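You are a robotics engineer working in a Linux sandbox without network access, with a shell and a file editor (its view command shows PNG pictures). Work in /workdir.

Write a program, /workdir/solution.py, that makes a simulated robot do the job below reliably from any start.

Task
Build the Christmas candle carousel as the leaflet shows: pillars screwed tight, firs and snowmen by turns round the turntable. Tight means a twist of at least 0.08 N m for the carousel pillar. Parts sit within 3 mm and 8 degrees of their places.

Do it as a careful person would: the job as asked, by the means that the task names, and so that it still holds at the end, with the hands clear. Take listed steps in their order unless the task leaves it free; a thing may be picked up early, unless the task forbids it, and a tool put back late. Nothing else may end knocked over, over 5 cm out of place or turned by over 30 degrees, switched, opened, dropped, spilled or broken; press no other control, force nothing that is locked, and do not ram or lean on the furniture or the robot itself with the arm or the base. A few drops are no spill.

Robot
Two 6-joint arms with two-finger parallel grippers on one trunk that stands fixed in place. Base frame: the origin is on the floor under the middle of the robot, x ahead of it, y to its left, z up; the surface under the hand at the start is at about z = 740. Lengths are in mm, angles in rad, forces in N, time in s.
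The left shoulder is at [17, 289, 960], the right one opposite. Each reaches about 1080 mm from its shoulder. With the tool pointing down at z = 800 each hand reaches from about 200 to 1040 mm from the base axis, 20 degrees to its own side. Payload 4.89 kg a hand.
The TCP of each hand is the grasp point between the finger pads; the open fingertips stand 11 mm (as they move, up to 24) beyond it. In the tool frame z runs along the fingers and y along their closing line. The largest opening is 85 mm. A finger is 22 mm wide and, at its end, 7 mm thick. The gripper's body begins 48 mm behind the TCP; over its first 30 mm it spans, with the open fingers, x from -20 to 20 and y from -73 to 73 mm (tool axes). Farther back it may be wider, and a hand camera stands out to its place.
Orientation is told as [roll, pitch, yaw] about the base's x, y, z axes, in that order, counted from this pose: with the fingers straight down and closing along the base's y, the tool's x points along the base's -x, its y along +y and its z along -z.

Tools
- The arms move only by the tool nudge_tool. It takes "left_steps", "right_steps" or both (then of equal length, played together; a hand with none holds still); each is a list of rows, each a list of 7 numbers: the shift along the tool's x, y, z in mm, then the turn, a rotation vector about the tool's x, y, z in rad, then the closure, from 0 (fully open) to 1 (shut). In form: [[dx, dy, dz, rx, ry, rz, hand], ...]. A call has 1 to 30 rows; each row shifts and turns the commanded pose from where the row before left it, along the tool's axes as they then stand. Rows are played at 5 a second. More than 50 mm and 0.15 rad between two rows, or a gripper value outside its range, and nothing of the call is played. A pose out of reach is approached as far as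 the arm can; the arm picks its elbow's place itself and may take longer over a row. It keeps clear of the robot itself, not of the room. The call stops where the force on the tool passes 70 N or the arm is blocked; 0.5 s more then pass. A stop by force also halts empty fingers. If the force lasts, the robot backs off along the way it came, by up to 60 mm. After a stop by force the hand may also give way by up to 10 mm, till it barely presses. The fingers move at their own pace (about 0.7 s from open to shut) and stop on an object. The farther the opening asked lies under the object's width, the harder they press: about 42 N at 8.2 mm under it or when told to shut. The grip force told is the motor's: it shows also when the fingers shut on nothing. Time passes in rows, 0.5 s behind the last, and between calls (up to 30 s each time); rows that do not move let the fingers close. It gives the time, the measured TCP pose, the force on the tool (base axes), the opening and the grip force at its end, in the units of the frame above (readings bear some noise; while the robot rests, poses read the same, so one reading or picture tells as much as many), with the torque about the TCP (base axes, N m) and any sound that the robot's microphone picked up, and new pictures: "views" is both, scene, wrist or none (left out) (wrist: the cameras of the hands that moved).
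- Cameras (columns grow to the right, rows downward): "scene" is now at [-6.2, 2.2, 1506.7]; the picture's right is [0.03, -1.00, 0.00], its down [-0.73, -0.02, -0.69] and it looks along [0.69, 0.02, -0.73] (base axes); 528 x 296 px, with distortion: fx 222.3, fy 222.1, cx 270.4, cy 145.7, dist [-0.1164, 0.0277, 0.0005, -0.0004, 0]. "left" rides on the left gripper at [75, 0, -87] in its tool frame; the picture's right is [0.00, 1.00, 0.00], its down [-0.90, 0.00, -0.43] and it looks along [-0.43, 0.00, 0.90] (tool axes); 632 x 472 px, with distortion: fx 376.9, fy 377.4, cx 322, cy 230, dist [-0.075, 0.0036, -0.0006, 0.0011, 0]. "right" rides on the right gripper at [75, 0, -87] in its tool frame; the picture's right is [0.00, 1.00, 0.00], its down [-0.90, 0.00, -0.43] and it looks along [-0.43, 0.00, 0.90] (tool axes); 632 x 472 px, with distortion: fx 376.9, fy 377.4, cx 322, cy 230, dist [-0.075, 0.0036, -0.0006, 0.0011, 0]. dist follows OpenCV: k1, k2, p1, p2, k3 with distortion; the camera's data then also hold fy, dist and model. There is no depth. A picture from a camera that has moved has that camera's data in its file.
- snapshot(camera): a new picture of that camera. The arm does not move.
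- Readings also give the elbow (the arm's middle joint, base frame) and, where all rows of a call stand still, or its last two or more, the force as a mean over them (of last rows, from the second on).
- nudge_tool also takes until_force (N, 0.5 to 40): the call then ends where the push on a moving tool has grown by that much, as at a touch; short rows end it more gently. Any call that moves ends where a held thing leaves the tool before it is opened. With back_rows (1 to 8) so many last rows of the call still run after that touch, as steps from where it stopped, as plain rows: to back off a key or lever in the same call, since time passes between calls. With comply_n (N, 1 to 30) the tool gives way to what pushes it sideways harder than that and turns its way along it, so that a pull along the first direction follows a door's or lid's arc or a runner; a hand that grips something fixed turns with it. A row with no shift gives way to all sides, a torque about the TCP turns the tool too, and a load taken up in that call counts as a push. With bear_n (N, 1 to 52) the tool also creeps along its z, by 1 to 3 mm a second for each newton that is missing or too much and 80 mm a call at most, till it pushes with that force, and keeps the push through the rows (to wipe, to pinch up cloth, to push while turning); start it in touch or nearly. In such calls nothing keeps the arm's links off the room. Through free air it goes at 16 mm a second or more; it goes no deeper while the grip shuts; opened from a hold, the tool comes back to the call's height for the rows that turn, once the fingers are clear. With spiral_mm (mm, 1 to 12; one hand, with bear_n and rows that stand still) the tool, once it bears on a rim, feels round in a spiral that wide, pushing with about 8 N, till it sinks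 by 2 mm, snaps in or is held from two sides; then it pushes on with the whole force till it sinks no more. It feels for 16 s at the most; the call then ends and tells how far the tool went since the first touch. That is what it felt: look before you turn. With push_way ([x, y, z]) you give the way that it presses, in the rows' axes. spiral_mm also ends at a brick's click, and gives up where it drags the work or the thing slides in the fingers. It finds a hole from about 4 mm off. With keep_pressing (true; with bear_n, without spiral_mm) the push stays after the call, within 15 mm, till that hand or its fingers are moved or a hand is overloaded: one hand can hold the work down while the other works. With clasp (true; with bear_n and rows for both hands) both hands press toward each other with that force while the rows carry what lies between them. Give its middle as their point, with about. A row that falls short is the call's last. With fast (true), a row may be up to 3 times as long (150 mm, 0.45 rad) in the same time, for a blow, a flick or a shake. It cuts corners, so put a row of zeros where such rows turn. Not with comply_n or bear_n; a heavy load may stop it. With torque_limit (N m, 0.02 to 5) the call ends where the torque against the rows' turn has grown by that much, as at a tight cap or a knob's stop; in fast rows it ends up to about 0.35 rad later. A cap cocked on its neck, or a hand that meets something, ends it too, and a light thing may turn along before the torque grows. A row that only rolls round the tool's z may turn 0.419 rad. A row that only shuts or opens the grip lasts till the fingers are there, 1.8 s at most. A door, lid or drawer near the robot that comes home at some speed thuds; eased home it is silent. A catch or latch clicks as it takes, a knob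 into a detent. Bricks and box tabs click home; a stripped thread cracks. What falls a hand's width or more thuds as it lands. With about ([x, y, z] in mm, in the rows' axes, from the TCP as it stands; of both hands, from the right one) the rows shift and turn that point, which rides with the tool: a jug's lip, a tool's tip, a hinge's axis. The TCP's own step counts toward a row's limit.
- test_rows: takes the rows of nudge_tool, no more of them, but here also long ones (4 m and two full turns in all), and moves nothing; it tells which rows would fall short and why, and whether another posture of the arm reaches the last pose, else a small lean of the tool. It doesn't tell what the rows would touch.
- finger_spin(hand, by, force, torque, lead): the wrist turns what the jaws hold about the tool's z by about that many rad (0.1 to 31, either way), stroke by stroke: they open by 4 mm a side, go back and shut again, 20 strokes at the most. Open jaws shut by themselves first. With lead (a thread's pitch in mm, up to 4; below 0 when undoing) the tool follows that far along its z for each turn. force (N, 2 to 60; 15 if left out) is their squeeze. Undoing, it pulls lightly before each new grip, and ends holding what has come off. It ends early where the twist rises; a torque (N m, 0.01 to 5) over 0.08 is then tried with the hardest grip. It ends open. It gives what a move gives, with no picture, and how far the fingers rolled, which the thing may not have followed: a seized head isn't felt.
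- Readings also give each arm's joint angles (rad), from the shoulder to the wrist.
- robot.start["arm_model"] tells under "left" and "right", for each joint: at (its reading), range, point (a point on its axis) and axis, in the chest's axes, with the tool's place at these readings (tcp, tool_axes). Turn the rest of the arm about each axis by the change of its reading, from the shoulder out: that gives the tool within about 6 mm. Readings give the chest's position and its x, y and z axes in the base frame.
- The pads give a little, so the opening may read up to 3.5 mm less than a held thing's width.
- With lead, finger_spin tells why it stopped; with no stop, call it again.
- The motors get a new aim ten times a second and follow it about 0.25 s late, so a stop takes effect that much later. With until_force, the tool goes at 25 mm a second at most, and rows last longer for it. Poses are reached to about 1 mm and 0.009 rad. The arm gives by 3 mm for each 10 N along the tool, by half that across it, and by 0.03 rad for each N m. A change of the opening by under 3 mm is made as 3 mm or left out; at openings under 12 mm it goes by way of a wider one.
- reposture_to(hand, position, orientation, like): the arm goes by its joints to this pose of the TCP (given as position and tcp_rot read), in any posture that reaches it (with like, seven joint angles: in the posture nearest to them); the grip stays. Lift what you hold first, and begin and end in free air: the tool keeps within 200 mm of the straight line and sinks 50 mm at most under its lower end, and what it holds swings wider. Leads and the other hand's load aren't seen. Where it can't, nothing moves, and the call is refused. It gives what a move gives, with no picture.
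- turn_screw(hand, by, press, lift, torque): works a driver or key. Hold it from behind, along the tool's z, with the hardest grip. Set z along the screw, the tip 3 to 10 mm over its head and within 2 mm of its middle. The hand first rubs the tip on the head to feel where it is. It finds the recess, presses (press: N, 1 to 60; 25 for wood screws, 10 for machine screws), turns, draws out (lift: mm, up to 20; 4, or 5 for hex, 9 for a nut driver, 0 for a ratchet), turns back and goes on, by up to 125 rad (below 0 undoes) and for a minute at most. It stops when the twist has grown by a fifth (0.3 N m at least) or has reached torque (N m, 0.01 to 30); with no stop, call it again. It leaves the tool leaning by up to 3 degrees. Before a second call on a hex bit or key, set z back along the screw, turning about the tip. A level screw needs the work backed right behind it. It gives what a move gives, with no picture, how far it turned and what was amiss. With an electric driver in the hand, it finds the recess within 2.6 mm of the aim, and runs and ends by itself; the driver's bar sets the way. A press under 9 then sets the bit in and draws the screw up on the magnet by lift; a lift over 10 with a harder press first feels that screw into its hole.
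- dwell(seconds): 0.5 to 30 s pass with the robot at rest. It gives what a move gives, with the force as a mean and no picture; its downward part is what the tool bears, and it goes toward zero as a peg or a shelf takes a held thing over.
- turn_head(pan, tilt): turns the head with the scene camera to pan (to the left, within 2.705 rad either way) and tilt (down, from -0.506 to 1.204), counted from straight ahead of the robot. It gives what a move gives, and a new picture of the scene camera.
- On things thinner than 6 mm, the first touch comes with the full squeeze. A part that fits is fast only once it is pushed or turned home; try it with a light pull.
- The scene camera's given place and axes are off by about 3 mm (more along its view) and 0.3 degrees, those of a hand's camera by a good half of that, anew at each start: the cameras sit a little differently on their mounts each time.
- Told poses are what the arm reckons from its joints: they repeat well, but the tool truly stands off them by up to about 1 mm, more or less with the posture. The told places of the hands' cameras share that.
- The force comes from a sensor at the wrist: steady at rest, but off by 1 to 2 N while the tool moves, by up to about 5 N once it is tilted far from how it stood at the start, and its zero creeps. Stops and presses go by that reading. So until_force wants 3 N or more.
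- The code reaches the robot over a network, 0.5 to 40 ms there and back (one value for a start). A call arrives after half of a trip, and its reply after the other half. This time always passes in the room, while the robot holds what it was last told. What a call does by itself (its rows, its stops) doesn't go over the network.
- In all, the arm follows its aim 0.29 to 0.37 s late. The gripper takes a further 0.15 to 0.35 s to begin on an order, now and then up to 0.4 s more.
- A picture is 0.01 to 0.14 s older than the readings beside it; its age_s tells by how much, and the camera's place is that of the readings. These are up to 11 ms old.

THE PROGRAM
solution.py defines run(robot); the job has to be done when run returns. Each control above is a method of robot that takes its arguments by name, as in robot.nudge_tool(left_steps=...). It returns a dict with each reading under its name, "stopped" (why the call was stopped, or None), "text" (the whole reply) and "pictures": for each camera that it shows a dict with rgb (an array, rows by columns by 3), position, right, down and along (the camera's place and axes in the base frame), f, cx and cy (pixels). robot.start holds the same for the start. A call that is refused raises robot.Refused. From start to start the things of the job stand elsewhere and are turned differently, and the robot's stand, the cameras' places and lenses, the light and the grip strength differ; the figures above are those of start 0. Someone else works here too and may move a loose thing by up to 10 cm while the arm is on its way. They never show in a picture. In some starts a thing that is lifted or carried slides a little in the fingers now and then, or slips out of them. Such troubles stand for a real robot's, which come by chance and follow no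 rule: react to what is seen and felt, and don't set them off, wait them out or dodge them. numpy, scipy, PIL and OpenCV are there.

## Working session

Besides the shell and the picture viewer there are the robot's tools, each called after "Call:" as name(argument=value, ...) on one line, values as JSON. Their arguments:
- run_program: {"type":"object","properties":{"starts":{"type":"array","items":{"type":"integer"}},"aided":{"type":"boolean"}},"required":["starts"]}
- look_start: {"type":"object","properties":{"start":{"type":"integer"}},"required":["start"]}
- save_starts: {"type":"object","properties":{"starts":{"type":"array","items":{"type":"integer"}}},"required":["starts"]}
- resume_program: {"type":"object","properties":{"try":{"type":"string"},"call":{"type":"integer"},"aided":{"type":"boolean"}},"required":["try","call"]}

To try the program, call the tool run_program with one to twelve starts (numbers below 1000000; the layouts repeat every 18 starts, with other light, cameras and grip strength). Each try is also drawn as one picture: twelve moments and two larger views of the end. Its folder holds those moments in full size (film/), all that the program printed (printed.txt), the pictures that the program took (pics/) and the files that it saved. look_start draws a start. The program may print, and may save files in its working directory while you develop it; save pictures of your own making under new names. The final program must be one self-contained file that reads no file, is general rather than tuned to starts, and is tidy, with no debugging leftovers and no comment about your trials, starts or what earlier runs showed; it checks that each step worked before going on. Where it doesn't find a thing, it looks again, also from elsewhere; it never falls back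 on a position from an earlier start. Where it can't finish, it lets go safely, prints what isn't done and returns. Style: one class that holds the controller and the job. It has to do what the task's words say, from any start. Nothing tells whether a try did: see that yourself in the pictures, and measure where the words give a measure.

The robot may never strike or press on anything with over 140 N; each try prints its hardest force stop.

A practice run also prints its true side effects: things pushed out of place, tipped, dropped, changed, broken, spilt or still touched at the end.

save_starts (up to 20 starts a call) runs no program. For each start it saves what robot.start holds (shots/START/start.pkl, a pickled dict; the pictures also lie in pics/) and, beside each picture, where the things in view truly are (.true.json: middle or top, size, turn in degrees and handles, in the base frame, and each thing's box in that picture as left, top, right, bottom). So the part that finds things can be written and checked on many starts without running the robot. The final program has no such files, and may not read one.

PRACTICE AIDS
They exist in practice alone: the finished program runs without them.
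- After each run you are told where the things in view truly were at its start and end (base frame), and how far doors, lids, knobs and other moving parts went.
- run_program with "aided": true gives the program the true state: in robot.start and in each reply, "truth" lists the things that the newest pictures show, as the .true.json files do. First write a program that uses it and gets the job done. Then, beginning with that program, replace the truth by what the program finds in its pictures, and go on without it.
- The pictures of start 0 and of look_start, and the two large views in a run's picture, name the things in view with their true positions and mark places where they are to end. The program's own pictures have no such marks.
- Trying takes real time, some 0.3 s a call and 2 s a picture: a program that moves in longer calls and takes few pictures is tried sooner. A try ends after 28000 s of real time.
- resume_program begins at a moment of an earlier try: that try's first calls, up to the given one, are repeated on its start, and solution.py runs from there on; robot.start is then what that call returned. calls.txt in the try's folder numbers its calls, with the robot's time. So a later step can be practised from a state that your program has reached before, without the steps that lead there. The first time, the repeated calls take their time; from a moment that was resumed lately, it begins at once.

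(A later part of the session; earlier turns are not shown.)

```bash
cd /workdir && sed -n 1,470p dev/b_class.py
```

```text
class CarouselBuilder:
    """Drives both arms through the steps of the leaflet."""

    def __init__(self, robot):
        self.robot = robot
        self.readings = robot.start
        self.opening = {hand: WIDEST for hand in SIDE}
        self.mount = {camera: np.zeros(6) for camera in ('scene', *SIDE)}
        self.gains = {camera: np.ones(3, np.float32) for camera in self.mount}
        self.front = None
        self.table = None
        self.room = None
        self.clutter = np.zeros((0, 4))
        self.base = None
        self.base_drawn = False
        self.places = []
        self.loose = []
        self.mounted = []
        self.held = None
        self.failures = 0

    # ---- Moving the arms

    def tool(self, hand):
        axes = Rotation.from_euler('xyz', self.readings[hand + '_tcp_rot']).as_matrix() * [-1, 1, -1]
        return np.array(self.readings[hand + '_position'], float), axes

    def pose(self, hand):
        position, axes = self.tool(hand)
        return unwound(hand, [*position, np.arctan2(-axes[0, 1], axes[1, 1]), np.arctan2(-axes[2, 0], -axes[2, 2])])[0]

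    def play(self, hand, steps, **options):
        """Plays steps (shift and turn in the tool's axes) and tells whether all of them ran."""
        closure = float(np.clip((WIDEST - self.opening[hand]) / 85.8, 0, 1))
        rows = [[*map(float, step), closure] for step in steps]
        for first in range(0, len(rows), 30):
            try:
                self.readings = self.robot.nudge_tool(**{hand + '_steps': rows[first:first + 30]}, **options)
            except self.robot.Refused as refusal:
                raise Setback('a move was refused: %s' % refusal)
            self.check_grip()
            if self.readings['stopped']:
                return False
        return True

    def steps_through(self, hand, poses):
        position, axes = self.tool(hand)
        steps = []
        for pose in poses:
            after = hand_axes(pose[3], pose[4])
            steps.append(np.r_[(pose[:3] - position) @ axes, turn_of(axes.T @ after)])
            position, axes = pose[:3], after
        return steps

    def follow(self, hand, stations, step=42, **options):
        """Goes in straight legs from station to station, with a short rest at each."""
        start, poses = self.pose(hand), []
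        for station in stations:
            if length(station - start) > 1e-3:
                poses += list(leg(hand, start, station, step, 0.135))
                poses.append(poses[-1])
                start = station
        return self.play(hand, self.steps_through(hand, poses), **options)

    def set_opening(self, hand, opening):
        if opening != self.opening[hand]:
            self.opening[hand] = opening
            self.play(hand, [np.zeros(6)])

    def parts(self):
        return [part for part in (self.base, *self.loose, *self.mounted) if part]

    def obstacles(self, without=None):
        return np.vstack([self.clutter, all_balls(part for part in self.parts() if part is not without)])

    def route(self, hand, start, goal, opening, load):
        """The stations of the best way up, across and down again, or None."""
        balls, lowest = self.obstacles(), max(start[2], goal[2])
        detours = [None] + [end[:3] + offset for end in (goal, start) for offset in circle(130, 8)]
        ways = []
        for height, detour in product(lowest + np.array([0, 20, 45, 75, 110, 150, 200, 260]), detours):
            stations = [start, raised(start, height - start[2]), raised(goal, height - goal[2]), goal]
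            if detour is not None:
                stations.insert(2, np.r_[detour[:2], height, (start[3:] + goal[3:]) / 2])
            effort = length(np.diff(stations, axis=0)[:, :3]).sum() + (0 if detour is None else 80)
            if load is None and length(goal[:2] - start[:2]) > 60:
                effort += 2.5 * max(TABLE + 240 - height, 0)
            if height < TABLE + 480 or height == lowest:
                ways.append((effort, stations))
        at_ends = np.minimum(clearance(hand, within_reach(hand, [start, goal]), opening, balls, load), 6)
        best, least = None, np.inf
        for effort, stations in sorted(ways, key=lambda way: way[0]):
            if effort >= least:
                break
            legs = [leg(hand, a, b, 9, 0.08) for a, b in zip(stations, stations[1:])]
            gaps = clearance(hand, np.vstack(legs), opening, balls, load)
            up, across, down = np.split(gaps, [len(legs[0]), -len(legs[-1]) - 1])
            squeeze = max(at_ends[0] - up.min(), at_ends[1] - down.min(), 0)
            margin = min(up[-1], across.min(initial=99), down[0])
            effort += 15 * max(28 - margin, 0) + 15 * max(squeeze - 2, 0)
            if squeeze < 6 and margin > 3 and effort < least:
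                best, least = stations, effort
        return best

    def travel(self, hand, goal):
        """Brings the hand to the pose, clear of all that is known, with the other arm out of the way."""
        other = 'left' if hand == 'right' else 'right'
        if self.pose(other)[1] * SIDE[other] < 470:
            self.park(other)
        self.move_clear(hand, goal)

    def move_clear(self, hand, goal):
        goal = within_reach(hand, unwound(hand, goal))[0]
        load = None
        if self.held and self.held.hand == hand:
            load = balls_of(self.held)
            load = np.vstack([load, load - np.r_[LONGEST_SLIDE * self.tool(hand)[1][2], 0]])
        stations = self.route(hand, self.pose(hand), goal, self.readings[hand + '_width'], load)
        if stations is None:
            raise Setback('there is no free way for the %s hand' % hand)
        if not self.follow(hand, stations[1:], 42 if load is None else 30) or length(self.pose(hand)[:3] - goal[:3]) > 6:
            raise Setback('the %s hand was stopped on its way' % hand)

    def park(self, hand):
        self.move_clear(hand, [480, 500 * SIDE[hand], TABLE + 340, 0, 0])

    def settle(self, hand, point, in_tool):
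        """Brings a point of the tool frame over a point of the room, to the nearest millimetre."""
        for _ in range(2):
            position, axes = self.tool(hand)
            error = np.round(0.9 * (point - position - axes @ in_tool)) * [1, 1, 0]
            if error.any():
                self.play(hand, [np.r_[error @ axes, 0, 0, 0], np.zeros(6)])

    def lift(self, hand, height, step=15, **options):
        """Moves straight up, or down for a negative height; tells whether it got all the way."""
        count = int(np.ceil(abs(height) / step))
        return self.play(hand, [np.r_[height / count * self.tool(hand)[1][2], 0, 0, 0] for _ in range(count)], **options)

    # ---- Looking

    def look(self, camera):
        picture = self.robot.snapshot(camera=camera)['pictures'][camera]
        view = make_view(picture, self.mount[camera], self.gains[camera], 0 if camera in SIDE else 150)
        view.camera, self.gains[camera] = camera, view.gains
        view.parts = self.parts() + ([self.carried()] if self.held else [])
        if camera in SIDE:
            hide_fingers(view, *self.tool(camera), self.readings[camera + '_width'])
        return view

    def look_at(self, hand, pose):
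        self.travel(hand, pose)
        self.set_opening(hand, WIDEST)
        return self.look(hand)

    def look_from(self, hand, target, yaw, tilt):
        """Looks at the target from the free pose that is nearest to this yaw and tilt."""
        options = product(np.arange(-np.pi, np.pi, 0.2), (0, 0.15, 0.3, 0.45, 0.6), (300, 350, 400))
        yaws, tilts, distances = np.array(list(options)).T
        poses = hand_poses(target - hand_axes(yaws, tilts) @ CLEAR_SIGHT * distances[:, None], CAMERA, yaws, tilts)
        gaps = clearance(hand, poses, WIDEST, self.obstacles())
        cost = abs(wrap(yaws - yaw)) + 2 * abs(tilts - tilt) + 0.006 * distances + 0.2 * np.maximum(30 - gaps, 0)
        if gaps[cost.argmin()] < 12:
            raise Setback('the %s hand finds no room to look from' % hand)
        return self.look_at(hand, poses[cost.argmin()])

    def look_round(self, hand, target, tilt):
        """Looks at the target from three sides."""
        return [self.look_from(hand, target, yaw * SIDE[hand], lean) for yaw, lean in ((0.65, tilt), (-0.45, 0.6), (-1.55, tilt))]

    def nearest_hand(self, point):
        return min(SIDE, key=lambda hand: 0.1 * abs(self.pose(hand)[1] - point[1]) - SIDE[hand] * point[1])

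    def find_table(self):
        grid = table_grid((250, -200), (900, 200))
        for tilt in (None, 0.95, 0.7):
            if tilt:
                self.readings = self.robot.turn_head(pan=0.0, tilt=tilt)
            rows = np.flatnonzero(bare_table([self.look('scene')], grid).mean(1) > 0.5)
            if len(rows) > 20:
                return grid[rows[0], 0, 0]
        raise Setback('the table is not in sight')

    def overview(self, shift):
        """Pictures of the whole table from high above, by both hands."""
        stations = ((90, 330, 340, 0, -0.1), (300, 370, 320, -0.25, 0), (330, 110, 310, -0.25, 0), (90, 90, 340, 0, -0.1))
        return [self.look_at(hand, [self.front + x + shift, side * (y + shift), TABLE + z, side * yaw, tilt])
                for hand, side in SIDE.items() for x, y, z, yaw, tilt in stations]

    def lacking(self):
        """The kinds of the parts whose whereabouts are not known."""
        known = [part.kind for part in self.parts()]
        return [kind for kind, spec in PARTS.items() for _ in range(spec.count - known.count(kind))]

    def take_stock(self, views):
        """Finds the base, the loose parts that stand on the table and all else there; tells whether the base was found."""
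        grid = table_grid((self.front - 20, -660), (self.front + 720, 660))
        bare = bare_table(views, grid)
        seen = np.max([sample(view.open, project(view, grid)) for view in views], axis=0) > 0.5
        labels = ndimage.label(bare > 0.5)[0]
        if not labels.any():
            return False
        top = np.zeros(bare.shape, np.uint8)
        cv2.fillConvexPoly(top, cv2.convexHull(cv2.findNonZero(np.uint8(labels == np.bincount(labels[labels > 0]).argmax()))), 1)
        vacant, tall, found = cv2.erode(top, ring(0, 12), borderValue=0) > 0, None, []
        for kind, spec in PARTS.items():
            if kind == 'turntable':
                unknown = np.uint8(vacant & seen & (bare < 0.5))
                tall = cv2.dilate(cv2.morphologyEx(unknown, cv2.MORPH_OPEN, ring(0, 58)), ring(0, 28)) & unknown
                vacant &= cv2.dilate(tall, ring(0, 5)) == 0
            wanted = spec.count - sum(part.kind == kind for part in self.mounted)
            score, yaws = likeness(kind, views, grid, bare) if wanted else (None, None)
            if kind == 'base' and self.base:
                score += 0.2 * (length(grid - self.base.foot) < 30)
            for _ in range(wanted):
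                cell = np.unravel_index(np.where(vacant & (length(grid[..., :2]) < 1090), score, -1).argmax(), score.shape)
                if score[cell] > (0.35 if kind == 'base' else 0.55):
                    found.append(Bag(kind=kind, foot=grid[cell].copy(), axes=turn(yaws[cell] * UP), place=None))
                    vacant &= ~footprint(grid, found[-1], 9)
            if not found:
                return False
        low = cv2.morphologyEx(np.uint8(vacant & seen & (bare < 0.5)), cv2.MORPH_OPEN, ring(0, 14))
        self.clutter = np.vstack([stacked_balls(grid, tall, np.arange(10, 235, 18), 11), stacked_balls(grid, low, (6, 13), 6)])
        self.table = grid[::2, ::2][(top > cv2.erode(tall, ring(0, 15)))[::2, ::2]]
        self.room = grid[cv2.erode(np.uint8(vacant & (bare > 0.5)), ring(0, 45), borderValue=0) > 0]
        self.loose = found[1:]
        for part in self.loose:
            collar = part.foot + circle(13, 24) + 18 * UP
            if part.kind == 'candle' and max(agreement(views, collar, colour).mean() for colour in ('brown', 'wood')) > 0.03:
                part.foot[2] += RACK_FLOOR
        self.move_base(self.orient_base(views, found[0].foot))
        return True

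    def orient_base(self, views, foot):
        """The base near this point, with the yaw of its studs' line, found from its cups and from what stands on the studs."""
        moves = np.array(list(product(range(-8, 9, 2), range(-8, 9, 2), np.arange(0, np.pi / 2, 0.03))))
        rims = np.array([cup_rims(np.r_[foot + [x, y, 0], yaw])[:, ::4] for x, y, yaw in moves])
        rims -= 0.1 * (rims - rims.mean(2, keepdims=True))
        x, y, yaw = moves[agreement(views, rims, 'brass').mean((1, 2)).argmax()]
        foot = foot + [x, y, 0]
        studs = foot + STUD * heading(yaw + np.arange(4) * np.pi / 2)[:, None] + np.multiply.outer([21, 24, 27], UP)
        marks = agreement(views, studs, 'wood').sum(1)
        yaw += np.pi / 2 * (marks[1] + marks[3] > marks[0] + marks[2])
        if self.base:
            yaw = yaw_of(self.base) + wrap(yaw - yaw_of(self.base), np.pi / 2 if self.mounted else np.pi)
        return Bag(kind='base', foot=foot, axes=turn(yaw * UP))

    def move_base(self, seen):
        """Notes where the base now is, and with it all that is mounted on it."""
        swing = seen.axes @ self.base.axes.T if self.base else np.eye(3)
        self.base = self.base or Bag(kind='base')
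        self.base.foot, self.base.axes = seen.foot, seen.axes
        for part in self.mounted:
            part.axes = swing @ part.axes
            part.foot = self.seat_of(part.place).foot

    def calibrate(self, hand):
        """Finds how the hand's camera sits on its mount, from three looks at the base's cups."""
        views = self.look_round(hand, self.base.foot + 31 * UP, 0)
        seen = fit_cups(views, self.base, self.mount[hand], [10, 10, 0.25, 0.1, 1.5, 1.5, 2.5, 0.003, 0.003, 0.003])
        if seen.support < 0.5:
            raise Setback('the base is not where it was seen')
        self.mount[hand] = seen.error
        self.move_base(seen)
        return views

    def survey(self):
        """Looks over the table till all parts are found, each time from other places."""
        if self.front is None:
            for hand in SIDE:
                self.park(hand)
            self.front = self.find_table()
        before, views = [part for part in self.loose if stands(part)], []
        for shift in (0, 60, -50):
            views += self.overview(shift)
            if not self.take_stock(views):
                continue
            for hand in ('right', 'left'):
                if not self.mount[hand].any():
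                    views += self.calibrate(hand)
                    self.take_stock([remount(view, self.mount[view.camera]) for view in views])
            if self.mounted:
                views += self.inspect()
            for part in list(self.loose) if self.places else ():
                if not any(old.kind == part.kind and length(old.foot - part.foot) < 8 for old in before):
                    self.forget(part)
                    self.identify(part.kind, middle_of(part))
            for kind in self.lacking():
                self.search(views, kind)
            if not self.lacking():
                return
        if self.base is None:
            raise Setback('the base is not to be found')

    def search(self, views, kind):
        """Looks for a part that may have fallen anywhere, at the spots whose colour no known part accounts for."""
        near_base = self.table[length(self.table - self.base.foot) < 100]
        points = np.vstack([(self.table if height < 60 else near_base) + height * UP for height in range(8, 230, 9)])
        ratings = evidence(views, kind, self.parts(), self.table)(points)
        order = np.argsort(-ratings)[:(ratings > 0.2).sum()]
        guesses = [guess_pose(views, kind, self.parts(), self.table, spot) for spot in spread_out(points[order], 45, 8)]
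        spots = np.array([middle_of(guess) for guess in sorted(guesses, key=lambda guess: -guess.rating)])
        for spot in spread_out(spots, 45, 3):
            if self.identify(kind, spot):
                return

    def identify(self, kind, spot):
        """Looks closely at the spot, and notes the part if it is there, however it lies."""
        views = self.look_round(self.nearest_hand(spot), spot, 0.15)
        part = fit_freely(views, guess_pose(views, kind, self.parts(), self.table, spot))
        if part.support < 0.5 or any(other.kind == kind and length(middle_of(other) - middle_of(part)) < 12 for other in self.parts()):
            return False
        self.loose.append(part)
        return True

    def forget(self, part):
        self.loose = [other for other in self.loose if other is not part]
        self.mounted = [other for other in self.mounted if other is not part]

    def inspect(self):
        """Looks at the carousel from three sides, and strikes from the list of mounted parts those that are not in place."""
        views = self.look_round(self.nearest_hand(self.base.foot), self.base.foot + 60 * UP, 0.3)
        self.sight_base(views)
        figures = [part for part in self.mounted if part.place.on_turntable]
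        if figures:
            swings = np.arange(-np.pi, np.pi, 0.02)
            cores = np.vstack([circle(7, 8) + height * UP for height in (12, 22)])
            worth = -0.1 * abs(swings)
            for figure in figures:
                feet = self.turntable().foot + np.array([turn(swing * UP) for swing in swings]) @ (figure.foot - self.turntable().foot)
                worth = worth + agreement(views, feet[:, None] + cores, PARTS[figure.kind].colour).mean(1)
            self.turntable().axes = turn(swings[worth.argmax()] * UP) @ self.turntable().axes
            self.move_base(self.base)
        for part in list(self.mounted):
            if not (part.place.turned > 3 or part.kind == 'turntable' and figures or self.in_place(views, part) > 0.3):
                self.forget(part)
        return views

    def in_place(self, views, part):
        """The share of the mounted part's outline that shows where it should; 1 if the part is hidden."""
        seen = fit_outline(views, part, np.diag([1.5, 1.5, 1.5, 0, 0, 0])[:3], (6, 4, 2.5))
        return 1 if seen.shown < 30 else seen.support * (length(seen.foot - part.foot) < 5)

    def sight_base(self, views):
        """Corrects the base's place by its rim, its cups and its candles, unless it is hidden from these views."""
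        candles = [part for part in self.mounted if part.kind == 'candle']
        freedom = np.diag([10, 10, 0, 0, 0, 0.03])[[0, 1, 5] if candles else [0, 1]]
        seen = fit_near_or_far(views, self.base, freedom, riders=candles)
        if seen.shown < 50:
            return
        cups = fit_cups(views, seen, self.mount[views[0].camera], [3, 3, 0.3, 0.03])
        if seen.support < 0.35 or not candles and cups.shown > 40 and cups.support < 0.3:
            raise Setback('the base is not where it was seen')
        self.move_base(cups if cups.support > (0.7 if candles else 0.4) else seen)

    def find_base_again(self, hand):
        """Looks at the whole base from close by, where it may have been shifted or turned."""
        views = [self.look_from(hand, self.base.foot + 31 * UP, -0.45 * SIDE[hand], 0.1)]
        grid = table_grid(self.base.foot - 240, self.base.foot + 240)
        score = likeness('base', views, grid, bare_table(views, grid))[0]
        self.move_base(self.orient_base(views, grid[np.unravel_index(score.argmax(), score.shape)]))
        self.sight_base(views)

    def sight_turntable(self, view):
        """Corrects how the mounted turntable is turned."""
        seen = fit_sockets(view, self.turntable(), 0, np.pi / 4)
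        if seen.support < 0.03:
            raise Setback("the turntable's sockets are not to be seen")
        self.turntable().axes = seen.axes
        self.move_base(self.base)

    def sight(self, view, part):
        """Corrects a part's place from a close look."""
        if part.kind == 'base':
            return self.sight_base([view])
        if part is self.turntable():
            self.sight_base([view])
            return self.sight_turntable(view)
        freedom = np.diag([8, 8, 0, 0, 0, 0.1])[[0, 1] if stands(part) and part.kind != 'bridge' else [0, 1, 5]]
        seen = fit_near_or_far([view], part, freedom, pivot=middle_of(part))
        if seen.support < 0.35:
            self.loose = [other for other in self.loose if other is not part]
            raise Setback('the %s is not where it was seen' % part.kind)
        if part.kind == 'turntable' and stands(part):
            seen = fit_sockets(view, seen, 3, np.pi / 4)
        part.foot, part.axes = seen.foot, seen.axes

    # ---- Choosing grips

    def grip_options(self, hand, part, grip, opening, heights, straight, least=1):
        """Poses in which the hand has the part by this grip, from all sides that it allows, and what each is worth."""
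        poses = unwound(hand, grip_poses(part, grip, grip_yaws(part, grip)))
        balls, gaps = self.obstacles(part), np.where((poses[:, 4] > -1.6) & (poses[:, 4] < 1), 12.0, -99)
        for height in heights:
            alive = gaps > least
            higher = raised(poses[alive], height)
            room = clearance(hand, higher if height <= straight else within_reach(hand, higher), opening, balls)
            gaps[alive] = np.minimum(gaps[alive], room)
        arm = arm_shape(hand, raised(poses, straight))
        worth = gaps - 0.08 * np.maximum(arm.span - 770, 0) - 0.7 * abs(poses[:, 3] - arm.azimuth)
        worth -= self.failures * np.random.default_rng(self.failures).random(len(poses))
        return poses, np.where(gaps > least, worth, -np.inf)

    def put_options(self, hand, goal, grip, drop, spare=9, least=1):
        heights = (0, drop / 2, drop + 5, drop + 25, drop + 50, drop + 80)
        return self.grip_options(hand, goal, grip, grip.width + min(spare, 9), heights, drop + 5, least)

    def takes(self, part, purpose, tight):
        """The ways to take the part, best first. Tight ones open the fingers less and leave no margin to the things around."""
        options, (spare, least) = [], (7, -2) if tight else (13, 1)
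        for hand, grip in product(SIDE, grips_for(part, purpose)):
            poses, worth = self.grip_options(hand, part, grip, grip.width + spare, (0, 15, 35, 60, 90), 15, least)
            worth -= 0.5 * grip.rank + 0.001 * length(self.pose(hand)[:2] - part.foot[:2])
            if worth.max() > -np.inf:
                options.append(Bag(hand=hand, grip=grip, spare=spare, least=least, take=poses[worth.argmax()], worth=worth.max()))
        return sorted(options, key=lambda option: -option.worth)

    def plan(self, takes, goal, drop):
        """The best of these ways to take a part, of those whose grip also lowers it by drop onto the goal; or None."""
        best = None
        for take in takes:
            if best and best.worth > take.worth + 12:
                break
            puts, worth = self.put_options(take.hand, goal, take.grip, drop, take.spare, take.least)
            if take.worth + worth.max() > (best.worth if best else -np.inf):
                best = Bag(**{**vars(take), 'put': puts[worth.argmax()], 'worth': take.worth + worth.max()})
        return best

    def plan_sweep(self, part, wanted):
        """The hand, the grip and the range of yaws in which the part is best turned about its own axis."""
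        balls, best = self.obstacles(part), None
        for hand, grip in product(SIDE, grips_for(part)):
            yaws = arm_shape(hand, hand_poses(placed(part, grip.height * UP), np.zeros(3), 0, 0)).azimuth + np.arange(-2.8, 2.81, 0.1)
            poses = grip_poses(part, grip, yaws)
            free = (clearance(hand, poses, grip.width + 11, balls) > 5) & (arm_shape(hand, raised(poses, 12)).span < 803)
            for stretch in ndimage.find_objects(ndimage.label(free)[0]):
                low, high = yaws[stretch].min(), yaws[stretch].max()
                worth = min(high - low, wanted) - 2 * grip.tilt - 0.001 * length(self.pose(hand)[:2] - part.foot[:2])
                if high - low > 0.5 and (best is None or worth > best.worth):
                    unused = max(high - low - wanted, 0) / 2
                    best = Bag(hand=hand, grip=grip, spare=13, low=low + unused, high=high - unused, worth=worth)
        if best is None:
            raise Setback('no hand can turn the ' + part.kind)
        return best

    # ---- Taking and carrying

    def check_grip(self):
        if self.held and (self.readings[self.held.hand + '_width'] < 2.5 or 'left the tool' in str(self.readings['stopped'])):
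            kind, self.held = self.held.kind, None
            raise Setback('the %s slipped out' % kind)

    def carried(self, grasp=None):
        """The held part, in the room's frame."""
        position, axes = self.tool(self.held.hand)
        grasp = grasp or self.held
        return Bag(kind=grasp.kind, foot=position + axes @ grasp.foot, axes=axes @ grasp.axes, place=None)

    def in_hand(self, hand, part):
        position, axes = self.tool(hand)
        return Bag(kind=part.kind, foot=(part.foot - position) @ axes, axes=axes.T @ part.axes)

    def close_in(self, part, plan, yaw):
        """Looks at the part from just above, then brings the open fingers round it."""
        hand, pose = plan.hand, grip_poses(part, plan.grip, yaw)[0]
        above = max(top_of(part) + 16, TABLE + 70) + 26 - pose[2]
        if self.opening[hand] > plan.grip.width + plan.spare:
            self.set_opening(hand, plan.grip.width + plan.spare)
```

```bash
cd /workdir && sed -n 471,925p dev/b_class.py
```

```text
        self.travel(hand, raised(pose, above))
        self.set_opening(hand, plan.grip.width + plan.spare)
        before = bearing(long_axis(part))
        self.sight(self.look(hand), part)
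        if part.kind == 'bridge' or not stands(part):
            yaw += wrap(bearing(long_axis(part)) - before)
        pose = unwound(hand, grip_poses(part, plan.grip, yaw))[0]
        self.follow(hand, [raised(pose, above)])
        if not self.follow(hand, [pose], 5, until_force=9):
            self.lift(hand, 30)
            raise Setback('the fingers met something at the ' + part.kind)
        self.settle(hand, pose[:3], np.zeros(3))

    def squeeze(self, part, plan):
        self.set_opening(plan.hand, 0)
        if abs(self.readings[plan.hand + '_width'] - plan.grip.width) > (2.5 if stands(part) else 4):
            self.set_opening(plan.hand, max(self.readings[plan.hand + '_width'], plan.grip.width) + plan.spare)
            self.withdraw(plan.hand, part)
            self.loose = [other for other in self.loose if other is not part]
            raise Setback('the fingers did not close on the ' + part.kind)

    def take(self, part, plan):
        hand = plan.hand
        self.close_in(part, plan, plan.take[3])
        self.squeeze(part, plan)
        self.forget(part)
        grasp = self.in_hand(hand, part)
        if not plan.grip.across:
            grasp.foot[1] = 0
            grasp.axes = turn(np.cross(grasp.axes[:, 2], grasp.axes[:, 2] * [1, 0, 1])) @ grasp.axes
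        self.held = Bag(**vars(grasp), hand=hand, as_taken=grasp, origin=part.foot, plan=plan)
        self.follow(hand, [raised(self.pose(hand), 15), raised(self.pose(hand), 38)], 15)
        if stands(part):
            view = self.look(hand)
            self.sight_carried(view)
            if part.kind == 'bridge':
                self.check_ends(view)

    def sight_carried(self, view):
        """Corrects how the held part sits in the fingers, where it may have slid down."""
        part, (position, axes) = self.carried(self.held.as_taken), self.tool(self.held.hand)
        side, none = axes[:, 1], np.zeros(3)
        ahead, pivot = np.cross(side, UP), position + axes @ self.held.plan.grip.in_tool
        creep, sag, sags = (2, 0.03, (0, 0.12, -0.12)) if part.kind == 'bridge' else (0.4, 0.002, (0,))
        freedom = [np.r_[3 * UP, none], np.r_[creep * ahead, none], np.r_[0.5 * side, none],
                   np.r_[none, sag * side], np.r_[none, 0.005 * ahead]]
        best = None
        for slide, pitch in product(np.arange(0, LONGEST_SLIDE + 6, 4), sags):
            seen = fit_outline([view], shifted(part, np.r_[-slide * UP, pitch * side], pivot), freedom, (6, 4, 2.5), pivot)
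            if best is None or seen.support > best.support + 0.05:
                best = seen
        if best.support < 0.2:
            raise Setback('the %s does not sit in the fingers as it should' % part.kind)
        vars(self.held).update(vars(self.in_hand(self.held.hand, best)))

    def check_ends(self, view):
        """Makes sure that the held bridge ends where it should."""
        bridge = self.carried()
        points, normals = outline(view, bridge)
        ends = (abs(points[:, 0]) > 81.5) & (abs(points[:, 1]) < 10)
        found = colour_edges(view, project(view, placed(bridge, points[ends])), normals[ends], 'brown', 8)[1]
        if found.sum() < 0.3 * ends.sum():
            raise Setback('the bridge is not held where it should be')

    def carrying_pose(self, foot, yaw):
        """The pose that holds the held part upright with its foot there."""
        up = self.held.axes[:, 2]
        return hand_poses(foot, self.held.foot, yaw, np.arctan2(-up[0], -up[2]))[0]

    def let_go(self):
        """Opens the fingers, draws the hand up and gives the part as it was left."""
        part, hand, plan = self.carried(), self.held.hand, self.held.plan
        self.held = None
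        self.set_opening(hand, max(plan.grip.width, PARTS[part.kind].width) + min(plan.spare, 9))
        self.withdraw(hand, part)
        return part

    def withdraw(self, hand, part):
        self.follow(hand, [raised(self.pose(hand), top_of(part) + 42 - self.pose(hand)[2])], 15)

    def set_down(self, pose):
        """Lowers the held part onto the table near this pose of the hand, and lets go."""
        hand = self.held.hand
        self.travel(hand, raised(pose, 30))
        self.lift(hand, -44, 2, until_force=4)
        part = self.let_go()
        if stands(part):
            part.foot[2], part.axes = TABLE, turn(yaw_of(part) * UP)
        self.loose.append(part)
        return part

    def free_spots(self, part, axes):
        """The part with these axes on free spots of the table, well away from fallen parts, the handiest first."""
        fallen = all_balls(other for other in self.loose if other is not part and not stands(other))
        balls = np.vstack([self.obstacles(part), fallen + [0, 0, 0, 60]])
        near = (middle_of(part) + self.base.foot - [250, 0, 0]) / 2
        spots = (resting(part.kind, axes, spot) for spot in spread_out(self.room[length(self.room - near).argsort()], 55, 40))
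        return islice((moved for moved in spots if gap_to(moved, balls) > 22), 12)

    def plan_shift(self, takes, moved):
        return self.plan(takes, shifted(moved, np.r_[4 * UP, 0, 0, 0], moved.foot), 5)

    def restand(self, part, tight, goal=None, drop=0):
        """Stands the part on a free spot from which a grip leads on to the goal, if any; tells whether it could."""
        takes = self.takes(part, 'stand', tight)
        for moved in self.free_spots(part, np.eye(3)) if takes else ():
            plan = self.plan_shift(takes, moved)
            if plan and (goal is None or self.plan(self.takes(moved, 'mount', tight), goal, drop)):
                self.take(part, plan)
                self.set_down(plan.put)
                return True
        return False

    def relay(self, part, tight):
        """Lays a fallen part on a free spot, turned so that it can be stood up from there; tells whether it could."""
        takes = self.takes(part, 'lay', tight)
        for yaw in (np.pi, 2.2, -2.2, 1.5, -1.5) if takes else ():
            for moved in self.free_spots(part, turn((yaw - bearing(long_axis(part))) * UP) @ part.axes):
                plan = self.plan_shift(takes, moved)
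                upright = resting(part.kind, np.eye(3), np.r_[middle_of(moved)[:2], TABLE])
                if plan and self.plan_shift(self.takes(moved, 'stand', False), upright):
                    self.take(part, plan)
                    laid = self.set_down(plan.put)
                    self.forget(laid)
                    if not self.identify(laid.kind, middle_of(laid)):
                        raise Setback('the %s has rolled away' % laid.kind)
                    return True
        return False

    def make_room(self, part):
        """Moves the nearest standing part away from this one; tells whether there was one that could be moved."""
        gaps = [(gap_to(other, balls_of(part)), other) for other in self.loose if other is not part and stands(other)]
        return any(self.restand(other, False) for gap, other in sorted(gaps, key=lambda pair: pair[0]) if gap < 45)

    def tidy(self, part):
        """Stands up a part that has fallen, or takes it off the carousel."""
        for place in self.places:
            if place.kind == part.kind and self.seat_of(place) and not self.part_at(place):
                if stands(part) and length(self.seat_of(place).foot - part.foot) < 3:
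                    self.forget(part)
                    return self.note_mounted(part, place)
        for tight in (False, True):
            if self.restand(part, tight) or not stands(part) and self.relay(part, tight) or self.make_room(part):
                return
        raise Setback('no grip picks up the fallen ' + part.kind)

    def free_hands(self):
        """Puts the held part down on the free spot that is nearest to where it was taken."""
        if not self.held:
            return
        hand, balls, load, pose = self.held.hand, self.obstacles(), balls_of(self.held), self.pose(self.held.hand)
        own = balls_of(self.carried())
        bottom = (own[:, 2] - own[:, 3]).min()
        if length(pose[:2] - self.base.foot[:2]) < 110 and bottom < TABLE + 235:
            self.follow(hand, [raised(pose, TABLE + 235 - bottom)], 20)
        for spot in spread_out(self.room[length(self.room - self.held.origin).argsort()], 30, 60):
            middle = spot + (own[:, 2].mean() - bottom + 4) * UP
            poses = unwound(hand, hand_poses(middle, load[:, :3].mean(0), np.arange(0, 2 * np.pi, np.pi / 12), pose[4]))
            gaps = np.min([clearance(hand, raised(poses, height), 40, balls, load) for height in (2, 40)], axis=0)
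            if gaps.max() > 6:
                worth = np.minimum(gaps, 15) - abs(poses[:, 3] - pose[3])
                self.set_down(poses[np.where(gaps > 6, worth, -99).argmax()])
                return
        raise Setback('there is no room to put down the ' + self.held.kind)

    # ---- Mounting

    def list_places(self):
        """The places of all parts, in the leaflet's order; of like places the far ones come first."""
        def far_first(offsets):
            return sorted(offsets, key=lambda offset: -placed(self.base, offset)[0])

        studs, middle = far_first(circle(STUD, 2)), np.zeros(3)
        steps = [*product(['pillar'], studs), ('turntable', middle), *zip(('snowman', 'fir') * 2, circle(SOCKET, 4)),
                 *product(['candle'], far_first(circle(CUP, 8)[1::2])), ('bridge', middle), *product(['finial'], studs),
                 ('fan', middle)]
        return [Bag(kind=kind, offset=offset + PARTS[kind].seat * UP, on_turntable=kind in ('snowman', 'fir'), turned=0.0, tight=False)
                for kind, offset in steps]

    def turntable(self):
        return next((part for part in self.mounted if part.kind == 'turntable'), None)

    def part_at(self, place):
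        return next((part for part in self.mounted if part.place is place), None)

    def seat_of(self, place):
        """A part as it would sit in this place; None while the turntable that has the place is not mounted."""
        host = self.turntable() if place.on_turntable else self.base
        return host and Bag(kind=place.kind, foot=self.base.foot + host.axes @ place.offset, axes=self.base.axes, place=place)

    def note_mounted(self, part, place):
        part.place, part.foot = place, self.seat_of(place).foot
        part.axes = turn(yaw_of(part if part.kind == 'turntable' else self.base) * UP)
        self.mounted.append(part)

    def line_up(self, place, yaw, aside):
        """Brings the held part by eye just over its place, or that much aside; gives the yaw that the hand then has."""
        hand = self.held.hand
        for _ in range(3):
            view = self.look(hand)
            self.sight_carried(view)
            self.sight_base([view])
            if place.on_turntable:
                self.sight_turntable(view)
            if place.kind == 'bridge':
                yaw = self.pose(hand)[3] + wrap(yaw_of(self.base) - yaw_of(self.carried()), np.pi)
            point = self.seat_of(place).foot + (PARTS[place.kind].entry - PARTS[place.kind].seat + 6) * UP + aside
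            correction = length((point - self.carried().foot)[:2])
            if correction > 16:
                raise Setback("the %s's place has moved" % place.kind)
            self.follow(hand, [unwound(hand, self.carrying_pose(point, yaw))[0]], 8)
            if correction < 4:
                break
        self.settle(hand, point, self.held.foot)
        return yaw

    def height(self):
        return self.carried().foot[2] - self.base.foot[2]

    def sink(self, hand, spec):
        """Lowers the held part till it bears on something."""
        stages = [(spec.entry - 4, 1), (172, 4)] if self.held.kind == 'bridge' else []
        for end, step in stages + [(spec.seat - 7, 1)]:
            if self.height() > end + 0.5 and not self.lift(hand, end - self.height(), step, until_force=4):
                return
        raise Setback('there is nothing under the ' + self.held.kind)

    def push_down(self, hand, rows, **options):
        self.play(hand, [np.zeros(6)] * rows, push_way=[float(x) for x in -self.tool(hand)[1][2]], **options)

    def push_home(self, hand, spec):
        """Pushes the held part down while it sinks, feeling for the hole where it catches; tells whether it is seated."""
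        seated = spec.seat + min(0.4 * (spec.entry - spec.seat), 5)
        if self.height() > spec.seat + 1.5:
            self.push_down(hand, 8, bear_n=5)
        for _ in range(5):
            before = self.height()
            if before > seated:
                self.push_down(hand, 12, bear_n=8)
            if self.height() > max(before - 1.5, seated):
                self.push_down(hand, 2, bear_n=6, spiral_mm=4)
            if self.height() > before - 1.5:
                break
        return self.height() < seated

    def insert(self, place, yaw):
        """Lowers the held part into its place; if it does not go in, looks again and then aims a little aside."""
        hand, spec = self.held.hand, PARTS[place.kind]
        self.travel(hand, self.carrying_pose(self.seat_of(place).foot + (spec.entry - spec.seat + 24) * UP, yaw))
        for aside in (np.zeros(3), np.zeros(3), *circle(1.6, 4)):
            yaw = self.line_up(place, yaw, aside)
            self.sink(hand, spec)
            if self.push_home(hand, spec):
                return
            self.lift(hand, spec.entry + 10 - self.height(), 8)
        raise Setback('the %s does not go into its place' % place.kind)

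    def fill(self, place):
        """Mounts the part that is easiest to get in this place, or first moves it to where it can be got."""
        parts = [part for part in self.loose if part.kind == place.kind]
        if not parts:
            raise Setback('a %s is not to be found' % place.kind)
        if not any(map(stands, parts)):
            return self.tidy(parts[0])
        if place.on_turntable:
            self.present(place)
        goal, drop = self.seat_of(place), PARTS[place.kind].entry - PARTS[place.kind].seat
        reached = (self.put_options(hand, goal, grip, drop)[1].max() > -np.inf for hand in SIDE for grip in grips_for(goal))
        if not (self.base_drawn or any(reached)) and self.draw_base_nearer():
            return
        parts = sorted(filter(stands, parts), key=lambda part: length(part.foot - goal.foot))
        for tight in (False, True):
            for part in parts:
                plan = self.plan(self.takes(part, 'mount', tight), goal, drop)
                if plan:
                    return self.mount_part(part, place, plan)
            if self.restand(parts[0], tight, goal, drop) or self.make_room(parts[0]):
                return
        raise Setback('no grip leads the %s to its place' % place.kind)

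    def draw_base_nearer(self):
        """Slides the base a little toward the robot by an empty cup; tells whether it could."""
        around = np.vstack([self.clutter, all_balls(self.loose)])
        cups = [place for place in self.undone()[::-1] if place.kind == 'candle']
        for shift, place in product(BASE_SHIFT * heading(np.pi + np.array([0, 0.6, -0.6])), cups):
            cup = Bag(kind='base', foot=placed(self.base, place.offset * [1, 1, 0]), axes=self.base.axes, place=None)
            gap = (length(around[:, :2] - (self.base.foot + shift)[:2]) - around[:, 3]).min()
            plan = gap > 97 and self.plan(self.takes(cup, 'mount', False), cup, 0)
            if plan:
                self.close_in(cup, plan, plan.take[3])
                self.squeeze(cup, plan)
                self.base_drawn = True
                self.follow(plan.hand, [self.pose(plan.hand) + np.r_[shift, 0, 0]], 3)
                self.move_base(shifted(self.base, np.r_[shift, 0, 0, 0], self.base.foot))
                self.set_opening(plan.hand, plan.grip.width + 9)
                self.withdraw(plan.hand, cup)
                self.find_base_again(plan.hand)
                return True
        return False

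    def mount_part(self, part, place, plan):
        if part.kind == 'fan':
            self.sight_base([self.look_from(plan.hand, self.base.foot + 31 * UP, -0.45 * SIDE[plan.hand], 0.1)])
        self.take(part, plan)
        self.insert(place, plan.put[3])
        part = self.let_go()
        self.note_mounted(part, place)
        view = self.look(plan.hand)
        self.sight_base([view])
        if self.undone() and self.in_place([view], part) < 0.5:
            self.inspect()
        if not self.part_at(place):
            raise Setback('the %s did not stay in its place' % part.kind)

    def twist(self, sweep, angle, pace, **options):
        """Turns the hand clockwise about the upright line through its grip; gives how far it went."""
        before, count, tilt = self.pose(sweep.hand)[3], int(np.ceil(abs(angle) / pace)), sweep.grip.tilt
        if tilt:
            options['about'] = [float(x) for x in sweep.grip.in_tool]
        axis = np.array([0, 0, 0, np.sin(tilt), 0, np.cos(tilt)])
        self.play(sweep.hand, [axis * angle / count for _ in range(count)], **options)
        return before - self.pose(sweep.hand)[3]

    def torque(self, hand):
        self.readings = self.robot.dwell(seconds=0.5)
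        return self.readings[hand + '_ft_torque'][2]

    def screw_tight(self, pillar):
        """Screws a pillar down its stud, stroke by stroke, till it takes a firm twist."""
        sweep, place = self.plan_sweep(pillar, 5.4), pillar.place
        hand, pace, most = sweep.hand, 0.14 if sweep.grip.tilt else 0.4, max(place.turned, THREAD) + 8
        self.close_in(pillar, sweep, sweep.high)
        while not place.tight and place.turned < most:
            self.squeeze(pillar, sweep)
            quick = min(sweep.high - sweep.low, THREAD - 0.8 - place.turned)
            if quick > 0.05:
                place.turned += self.twist(sweep, quick, pace, torque_limit=0.2)
            left, twist = self.pose(hand)[3] - sweep.low, None
            if left > 0.3:
                for _ in range(4):
                    if self.readings[hand + '_force'][2] < 5:
                        self.lift(hand, -2, 1)
                place.turned += self.twist(sweep, min(left, max(THREAD + 0.35 - place.turned, 0.5)), 0.045, torque_limit=0.17)
                twist = self.torque(hand)
            self.set_opening(hand, sweep.grip.width + 11)
            place.offset[2] = PARTS['pillar'].seat - min(place.turned, THREAD) / (2 * np.pi)
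            pillar.foot[2] = TABLE + place.offset[2]
            place.tight = twist is not None and self.torque(hand) - twist > TIGHT and place.turned > THREAD - 3
            if not place.tight:
                self.twist(sweep, self.pose(hand)[3] - sweep.high, pace)
                self.follow(hand, grip_poses(pillar, sweep.grip, sweep.high))
        self.withdraw(hand, pillar)
        if not place.tight:
            raise Setback('the pillar does not take hold on its stud')
        self.find_base_again(hand)

    def present(self, place):
        """Turns the turntable by its rod till this socket lies on the side where figures are best put in."""
        turntable, options = self.turntable(), []

        def owing(side):
            return wrap(yaw_of(turntable) + bearing(place.offset) - side)

        figures = np.mean([part.foot for part in self.loose if part.kind in ('fir', 'snowman')], axis=0)
        for hand, side in product(SIDE, yaw_of(self.base) + np.array([-1, 1]) * np.pi / 2):
            goal = Bag(kind='fir', foot=turntable.foot + SOCKET * heading(side) + 5 * UP, axes=np.eye(3))
            worth = self.grip_options(hand, goal, grips_for(goal)[0], 33, (0, 12, 40, 80), 12)[1].max()
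            options.append((worth + 3 * SIDE[hand] * np.sign(figures[1] - turntable.foot[1]) - 0.5 * abs(owing(side)), side))
        side = max(options)[1]
        for _ in range(6):
            if abs(owing(side)) < 0.15:
                return
            sweep = self.plan_sweep(turntable, abs(owing(side)) + 0.05)
            start, end = (sweep.high, sweep.low) if owing(side) > 0 else (sweep.low, sweep.high)
            self.close_in(turntable, sweep, start)
            self.squeeze(turntable, sweep)
            angle = wrap(owing(side) - (start - end)) + start - end
            went = self.twist(sweep, np.clip(angle, min(start - end, 0), max(start - end, 0)), 0.13)
            self.play(sweep.hand, [np.zeros(6)] * 2)
            self.set_opening(sweep.hand, sweep.grip.width + 11)
            self.withdraw(sweep.hand, turntable)
            turntable.axes = turn(-went * UP) @ turntable.axes
            self.sight(self.look(sweep.hand), turntable)
        raise Setback('the turntable does not stay as it is turned')

    # ---- The job

    def undone(self):
        return [place for place in self.places if not self.part_at(place) or place.kind == 'pillar' and not place.tight]

    def next_step(self):
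        """Clears the carousel of what has fallen on it, else goes on with the leaflet; looks it over when all is mounted."""
        place = self.undone()[0]
        astray = [part for part in self.loose if length(balls_of(part)[:, :2] - self.base.foot[:2]).min() < 85]
        if astray:
            self.tidy(astray[0])
        elif self.part_at(place):
            self.screw_tight(self.part_at(place))
        else:
            self.fill(place)
        if not self.undone():
            self.inspect()
            if self.undone():
                raise Setback('the %s is not in its place' % self.undone()[0].kind)

    def stand_back(self):
        """Lets go of what is held, low over whatever is beneath if there is no better place, and takes both hands away."""
        try:
            self.free_hands()
        except Setback as setback:
            print('Setback:', setback)
        for hand in SIDE:
            try:
                if self.held and self.held.hand == hand:
                    self.lift(hand, TABLE - self.pose(hand)[2], 3, until_force=4)
                    self.let_go()
                self.park(hand)
            except Setback:
                with suppress(Setback):
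                    self.follow(hand, [raised(self.pose(hand), max(TABLE + 340 - self.pose(hand)[2], 0))], 20)

    def build(self):
        """Works step by step; after a setback it frees the hands, looks over the table and goes on from what it finds."""
        surveyed = False
        for _ in range(MOST_STEPS):
            try:
                if not surveyed:
                    self.free_hands()
                    self.survey()
                    self.places, surveyed = self.places or self.list_places(), True
                before = len(self.undone())
                if before:
                    self.next_step()
                if len(self.undone()) < before:
                    self.failures = 0
            except Setback as setback:
                print('Setback:', setback)
                self.failures, surveyed = self.failures + 1, False
            if self.failures > MOST_FAILURES or surveyed and not self.undone():
                break
        self.stand_back()
        if not self.places:
            print('Not done: nothing is built.')
        elif self.undone():
            print('Not done:', ', '.join(place.kind + ' (not tight)' * bool(self.part_at(place)) for place in self.undone()))
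        else:
            print('The carousel is built.')


def run(robot):
    CarouselBuilder(robot).build()
```

```bash
cd /workdir && cat dev/c_dbg.py; cat dev/mk.sh; cat dev/lg.sh
```

```text
import json, time, traceback, pickle, copy, sys
INJECT=0.1      # chance that the debug harness lets a carried part fall
MOST_INJECTED=3
MODE='full'
class Dbg(CarouselBuilder):
    LIMIT=12
    def __init__(s,robot):
        super().__init__(robot); s.f=open('log.txt','w'); s.depth=0; s.truth=[]; s.n=0; s.all=[]; s.bad=0; s.npic=0; s.g=open('pics.jsonl','w'); s.states=open('states.pkl','wb'); s.why=''
        s.rng=np.random.default_rng(int(abs(robot.start['pictures']['scene']['rgb'].astype(int).sum()))); s.injected=0; s.inj_ok=False
        class P:
            def __getattr__(_,name):
                fn=getattr(robot,name)
                if name in('start','Refused'): return fn
                def call(**k):
                    o=fn(**k); s.n+=1
                    if o.get('truth') and name=='snapshot':
                        s.truth=o['truth']; s.all=(s.all+[s.truth])[-8:]
                    if name=='snapshot':
                        why=[]; fr=sys._getframe(2)
                        while fr and len(why)<5:
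                            if fr.f_code.co_name not in why and fr.f_code.co_name not in('<listcomp>','g'): why.append(fr.f_code.co_name)
                            fr=fr.f_back
                        s.npic+=1
                        print(json.dumps(dict(n=s.n,t=s.readings['t'],why=why[0],whys=why,cam=k['camera'],w=s.readings.get(k['camera']+'_width'),held=s.held and s.held.kind,truth=o.get('truth'))),file=s.g,flush=True)
                        pickle.dump((s.n,{a:b for a,b in vars(s).items() if a in('opening','mount','gains','front','base','loose','mounted','held','places','clutter','failures','base_drawn')},{a:b for a,b in s.readings.items() if a not in('pictures','text','truth')}),s.states); s.states.flush()
                    extra=[l for l in o['text'].split('\n') if not l.startswith(('t:','left_','right_','chest','head','left joints','right joints')) and name!='snapshot' and l and 'changed by as much' not in l and 'torque grew' not in l and not l.startswith(('hardest press','stops so far'))]
                    extra=[l for l in extra if not l.startswith(('bear_n','spiral','feeling'))] if 'bear_n' in k else extra
                    if extra: s.log('!!',str(extra)[:260],*([s.held.kind,'from',s.held.origin,'at',np.array(o[s.held.hand+'_position'])] if s.held else []))
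                    return o
                return call
        s.robot=P()
    def log(s,*a):
        print(f'{s.n:4d} {s.readings["t"]:6.1f}','  '*s.depth,*[np.round(x,1 if isinstance(x,np.ndarray) else 2).tolist() if isinstance(x,(np.ndarray,float,np.floating)) else x for x in a],file=s.f,flush=True)
    def true(s,p,wide=False):
        T=[t for tr in (s.all[-3:][::-1] if wide else [s.truth]) for t in tr if p.kind in t['name']]
        if not T: return ''
        mid=placed(p,RINGS[p.kind][-1,0,2]/2*UP); t=min(T,key=lambda t:length(np.array(t['centre'])-mid))
        return f"true d{np.round(np.array(t['centre'])-mid,1).tolist()} z{t['foot_top_z'][0]} tilt{t['tilt']} yaw{t['yaw']}"
    def sight(s,v,p):
        a=p.foot.copy(); LAST.clear()
        try: super().sight(v,p)
        finally: s.log('sight',p.kind,p.foot,'moved',p.foot-a,LAST,s.true(p))
    def sight_base(s,v):
        a=s.base.foot.copy(); y=yaw_of(s.base); LAST.clear()
        try: return super().sight_base(v)
        finally: s.log('base',s.base.foot,np.degrees(yaw_of(s.base)),'moved',s.base.foot-a,np.degrees(yaw_of(s.base)-y),LAST)
    def sight_carried(s,v,*k):
        LAST.clear()
        try: return super().sight_carried(v,*k)
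        finally: s.log('held',s.held.kind,'d',s.carried().foot-s.carried(s.held.as_taken).foot,'w',s.readings[s.held.hand+'_width'],LAST,s.true(s.carried()))
    def sight_turntable(s,v):
        t=s.turntable(); y=yaw_of(t); LAST.clear()
        try: super().sight_turntable(v)
        finally: s.log('sockets',np.degrees(wrap(yaw_of(t)-y)),np.degrees(yaw_of(t)),LAST,s.true(t))
    def settle(s,h,point,it):
        n=s.n; super().settle(h,point,it); p,A=s.tool(h); s.log('settle',s.n-n,point-p-A@it)
    def sink(s,h,spec):
        super().sink(h,spec); s.log('sink',s.held.kind,s.height(),'seat',spec.seat,'entry',spec.entry)
    def push_down(s,h,rows,**k):
        a=s.carried().foot; super().push_down(h,rows,**k); s.log('feel' if 'spiral_mm' in k else 'push',s.held.kind,s.height(),s.carried().foot-a)
    def twist(s,sw,angle,pace,**k):
        f=s.readings[sw.hand+'_force'][2]; r=super().twist(sw,angle,pace,**k)
        if angle>0: s.log('twist',angle,r,'press',f,s.readings[sw.hand+'_ft_torque'][2])
        return r
    def torque(s,h):
        r=super().torque(h); s.log('torque',r); return r
    def plan(s,*a):
        t=time.time(); r=super().plan(*a); r and s.log('plan',a[1].kind,r.take[:3],'tight'*(r.spare<10),'across'*abs(r.grip.across),r and (r.hand,r.grip.tilt,r.grip.height,r.grip.offset,round(float(r.worth),1),np.round([*r.take[3:],*r.put[3:]],2).tolist()),time.time()-t); return r
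    def plan_sweep(s,*a):
        r=super().plan_sweep(*a); s.log('sweep',r.hand,r.grip.tilt,r.low,r.high); return r
    def take_stock(s,v):
        r=super().take_stock(v)
        def err(p): return int(min([length(np.array(t['centre'][:2])-placed(p,RINGS[p.kind][-1,0,2]/2*UP)[:2]) for T in s.all for t in T if p.kind in t['name']],default=-1))
        s.log('stock',len(v),r,' '.join(f'{p.kind[:4]}({p.foot[0]:.0f},{p.foot[1]:.0f},{p.foot[2]:.0f})e{err(p)}' for p in s.loose if err(p)>6 or p.foot[2]>741),len(s.clutter),'lacking',s.lacking())
        pickle.dump((s.table,s.room),open('room.pkl','wb')); return r
    def calibrate(s,h):
        LAST.clear(); r=super().calibrate(h); s.log('calib',h,s.mount[h][:3],s.mount[h][3:]*1e3,s.base.foot,LAST); return r
    def search(s,v,kind):
        T={t['name']:t for tr in s.all for t in tr if kind in t['name']}
        s.log('search',kind,[(np.round(t['centre']).astype(int).tolist(),t['tilt']) for t in T.values()]); t=time.time(); s.depth+=1
        try: return super().search(v,kind)
        finally: s.depth-=1
    def identify(s,kind,spot):
        FREE.clear(); r=super().identify(kind,spot); p=FREE[-1]
        s.log('identify',kind,spot,r,'mid',middle_of(p),'lean',np.degrees(lean_of(p)),'bearing',np.degrees(bearing(long_axis(p))),'sup',p.support,s.true(p,True)); return r
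    def in_place(s,v,p):
        LAST.clear(); r=super().in_place(v,p)
        if r<0.55: s.log('in_place',p.kind,float(r),LAST,s.true(p,True))
        return r
    def move_clear(s,hand,goal):
        if s.held and s.held.hand==hand and s.inj_ok:
            s.inj_ok=False
            g=within_reach(hand,unwound(hand,goal))[0]; load=balls_of(s.held)
            st=s.route(hand,s.pose(hand),g,s.readings[hand+'_width'],np.vstack([load,load-np.r_[LONGEST_SLIDE*s.tool(hand)[1][2],0]]))
            if st is not None:
                P=np.vstack([leg(hand,a,b,30,.135) for a,b in zip(st,st[1:])]); k=s.rng.integers(1,max(2,int(len(P)*(0.6 if MODE=='drops' else 1))))
                s.play(hand,s.steps_through(hand,P[:k])); c=s.carried(); s.log('INJECT',c.kind,c.foot); s.injected+=1
                s.held=None; s.set_opening(hand,s.readings[hand+'_width']+12); s.play(hand,[np.zeros(6)]*3); s.set_opening(hand,0)
                raise Setback('the %s slipped out'%c.kind)
        return super().move_clear(hand,goal)
    def mount_part(s,part,place,plan):
        s.inj_ok=s.injected<MOST_INJECTED and s.rng.random()<INJECT*{'fan':.5}.get(part.kind,1)
        try: return super().mount_part(part,place,plan)
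        finally: s.inj_ok=False
def step(name):
    def g(s,*a):
        s.log('STEP',name,getattr(a[0],'kind','') if a else ''); s.depth+=1
        try: return getattr(CarouselBuilder,name)(s,*a)
        except Setback as e:
            if not hasattr(e,'told'):
                e.told=True; s.log('SETBACK',e); s.bad+=1
                if s.bad>=s.LIMIT+s.injected: raise RuntimeError('too many setbacks')
            raise
        finally: s.depth-=1
    setattr(Dbg,name,g)
for n in('survey','fill','tidy','screw_tight','inspect','restand','relay','present','stand_back','free_hands','draw_base_nearer','make_room'): step(n)
LAST={}; FREE=[]
def spy(name):
    fn=globals()[name]
    def g(*a,**k):
        r=fn(*a,**k)
        if name=='fit_freely': FREE.append(r); return r
        LAST[name[4:7]]=max(round(float(r.support),2),LAST.get(name[4:7],0))
        if hasattr(r,'shown'): LAST['n'+name[4]]=int(r.shown)
        return r
    globals()[name]=g
for n in('fit_outline','fit_cups','fit_sockets','fit_freely'): spy(n)
def drops(b):
    b.survey(); b.places=b.list_places()
    for kind in b.rng.permutation(['pillar','candle','fir','snowman','finial','turntable','candle','pillar','bridge'])[:MOST_INJECTED]:
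        for attempt in range(4):
            try:
                if attempt: b.free_hands(); b.survey()
                else:
                    part=[p for p in b.loose if p.kind==kind and stands(p)][0]
                    goal=[b.seat_of(q) for q in b.places if q.kind==('candle' if kind in('fir','snowman') else kind)][0]; goal.kind=kind
                    plan=b.plan(b.takes(part,'mount',False),goal,10)
                    if not plan: break
                    b.log('STEP drop',kind); b.take(part,plan); b.inj_ok=True
                    b.travel(plan.hand,raised(plan.put,60+b.rng.random()*60))
                for p in list(b.loose):
                    if not stands(p) or length(balls_of(p)[:,:2]-b.base.foot[:2]).min()<85: b.tidy(p)
                for p in list(b.loose):
                    if not stands(p): b.tidy(p)
                break
            except Setback as e:
                if not hasattr(e,'told'): b.log('SETBACK',e)
            except IndexError: break
    b.stand_back()
def run(robot):
    b=Dbg(robot)
    try: drops(b) if MODE=='drops' else b.build()
    except Exception as e:
        b.log('FAILED',traceback.format_exc()[-900:]); print('FAILED',repr(e))
    b.log('END')
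cd /workdir; if [ "$1" = final ]; then cat dev/a_head.py dev/b_class.py > solution.py; else cat dev/a_head.py dev/b_class.py dev/c_dbg.py > solution.py; fi; python3 -c "import solution"
awk -v a=$2 -v b=$3 '$1>=a && $1<=b' /workdir/runs/$1/log.txt | grep -v "!! \['hardest press" | sed "s/'out': //; s/'no': /n/; s/'cup': /c/; s/'nc': /n/; s/  */ /g" | cut -c1-${4:-170}
```

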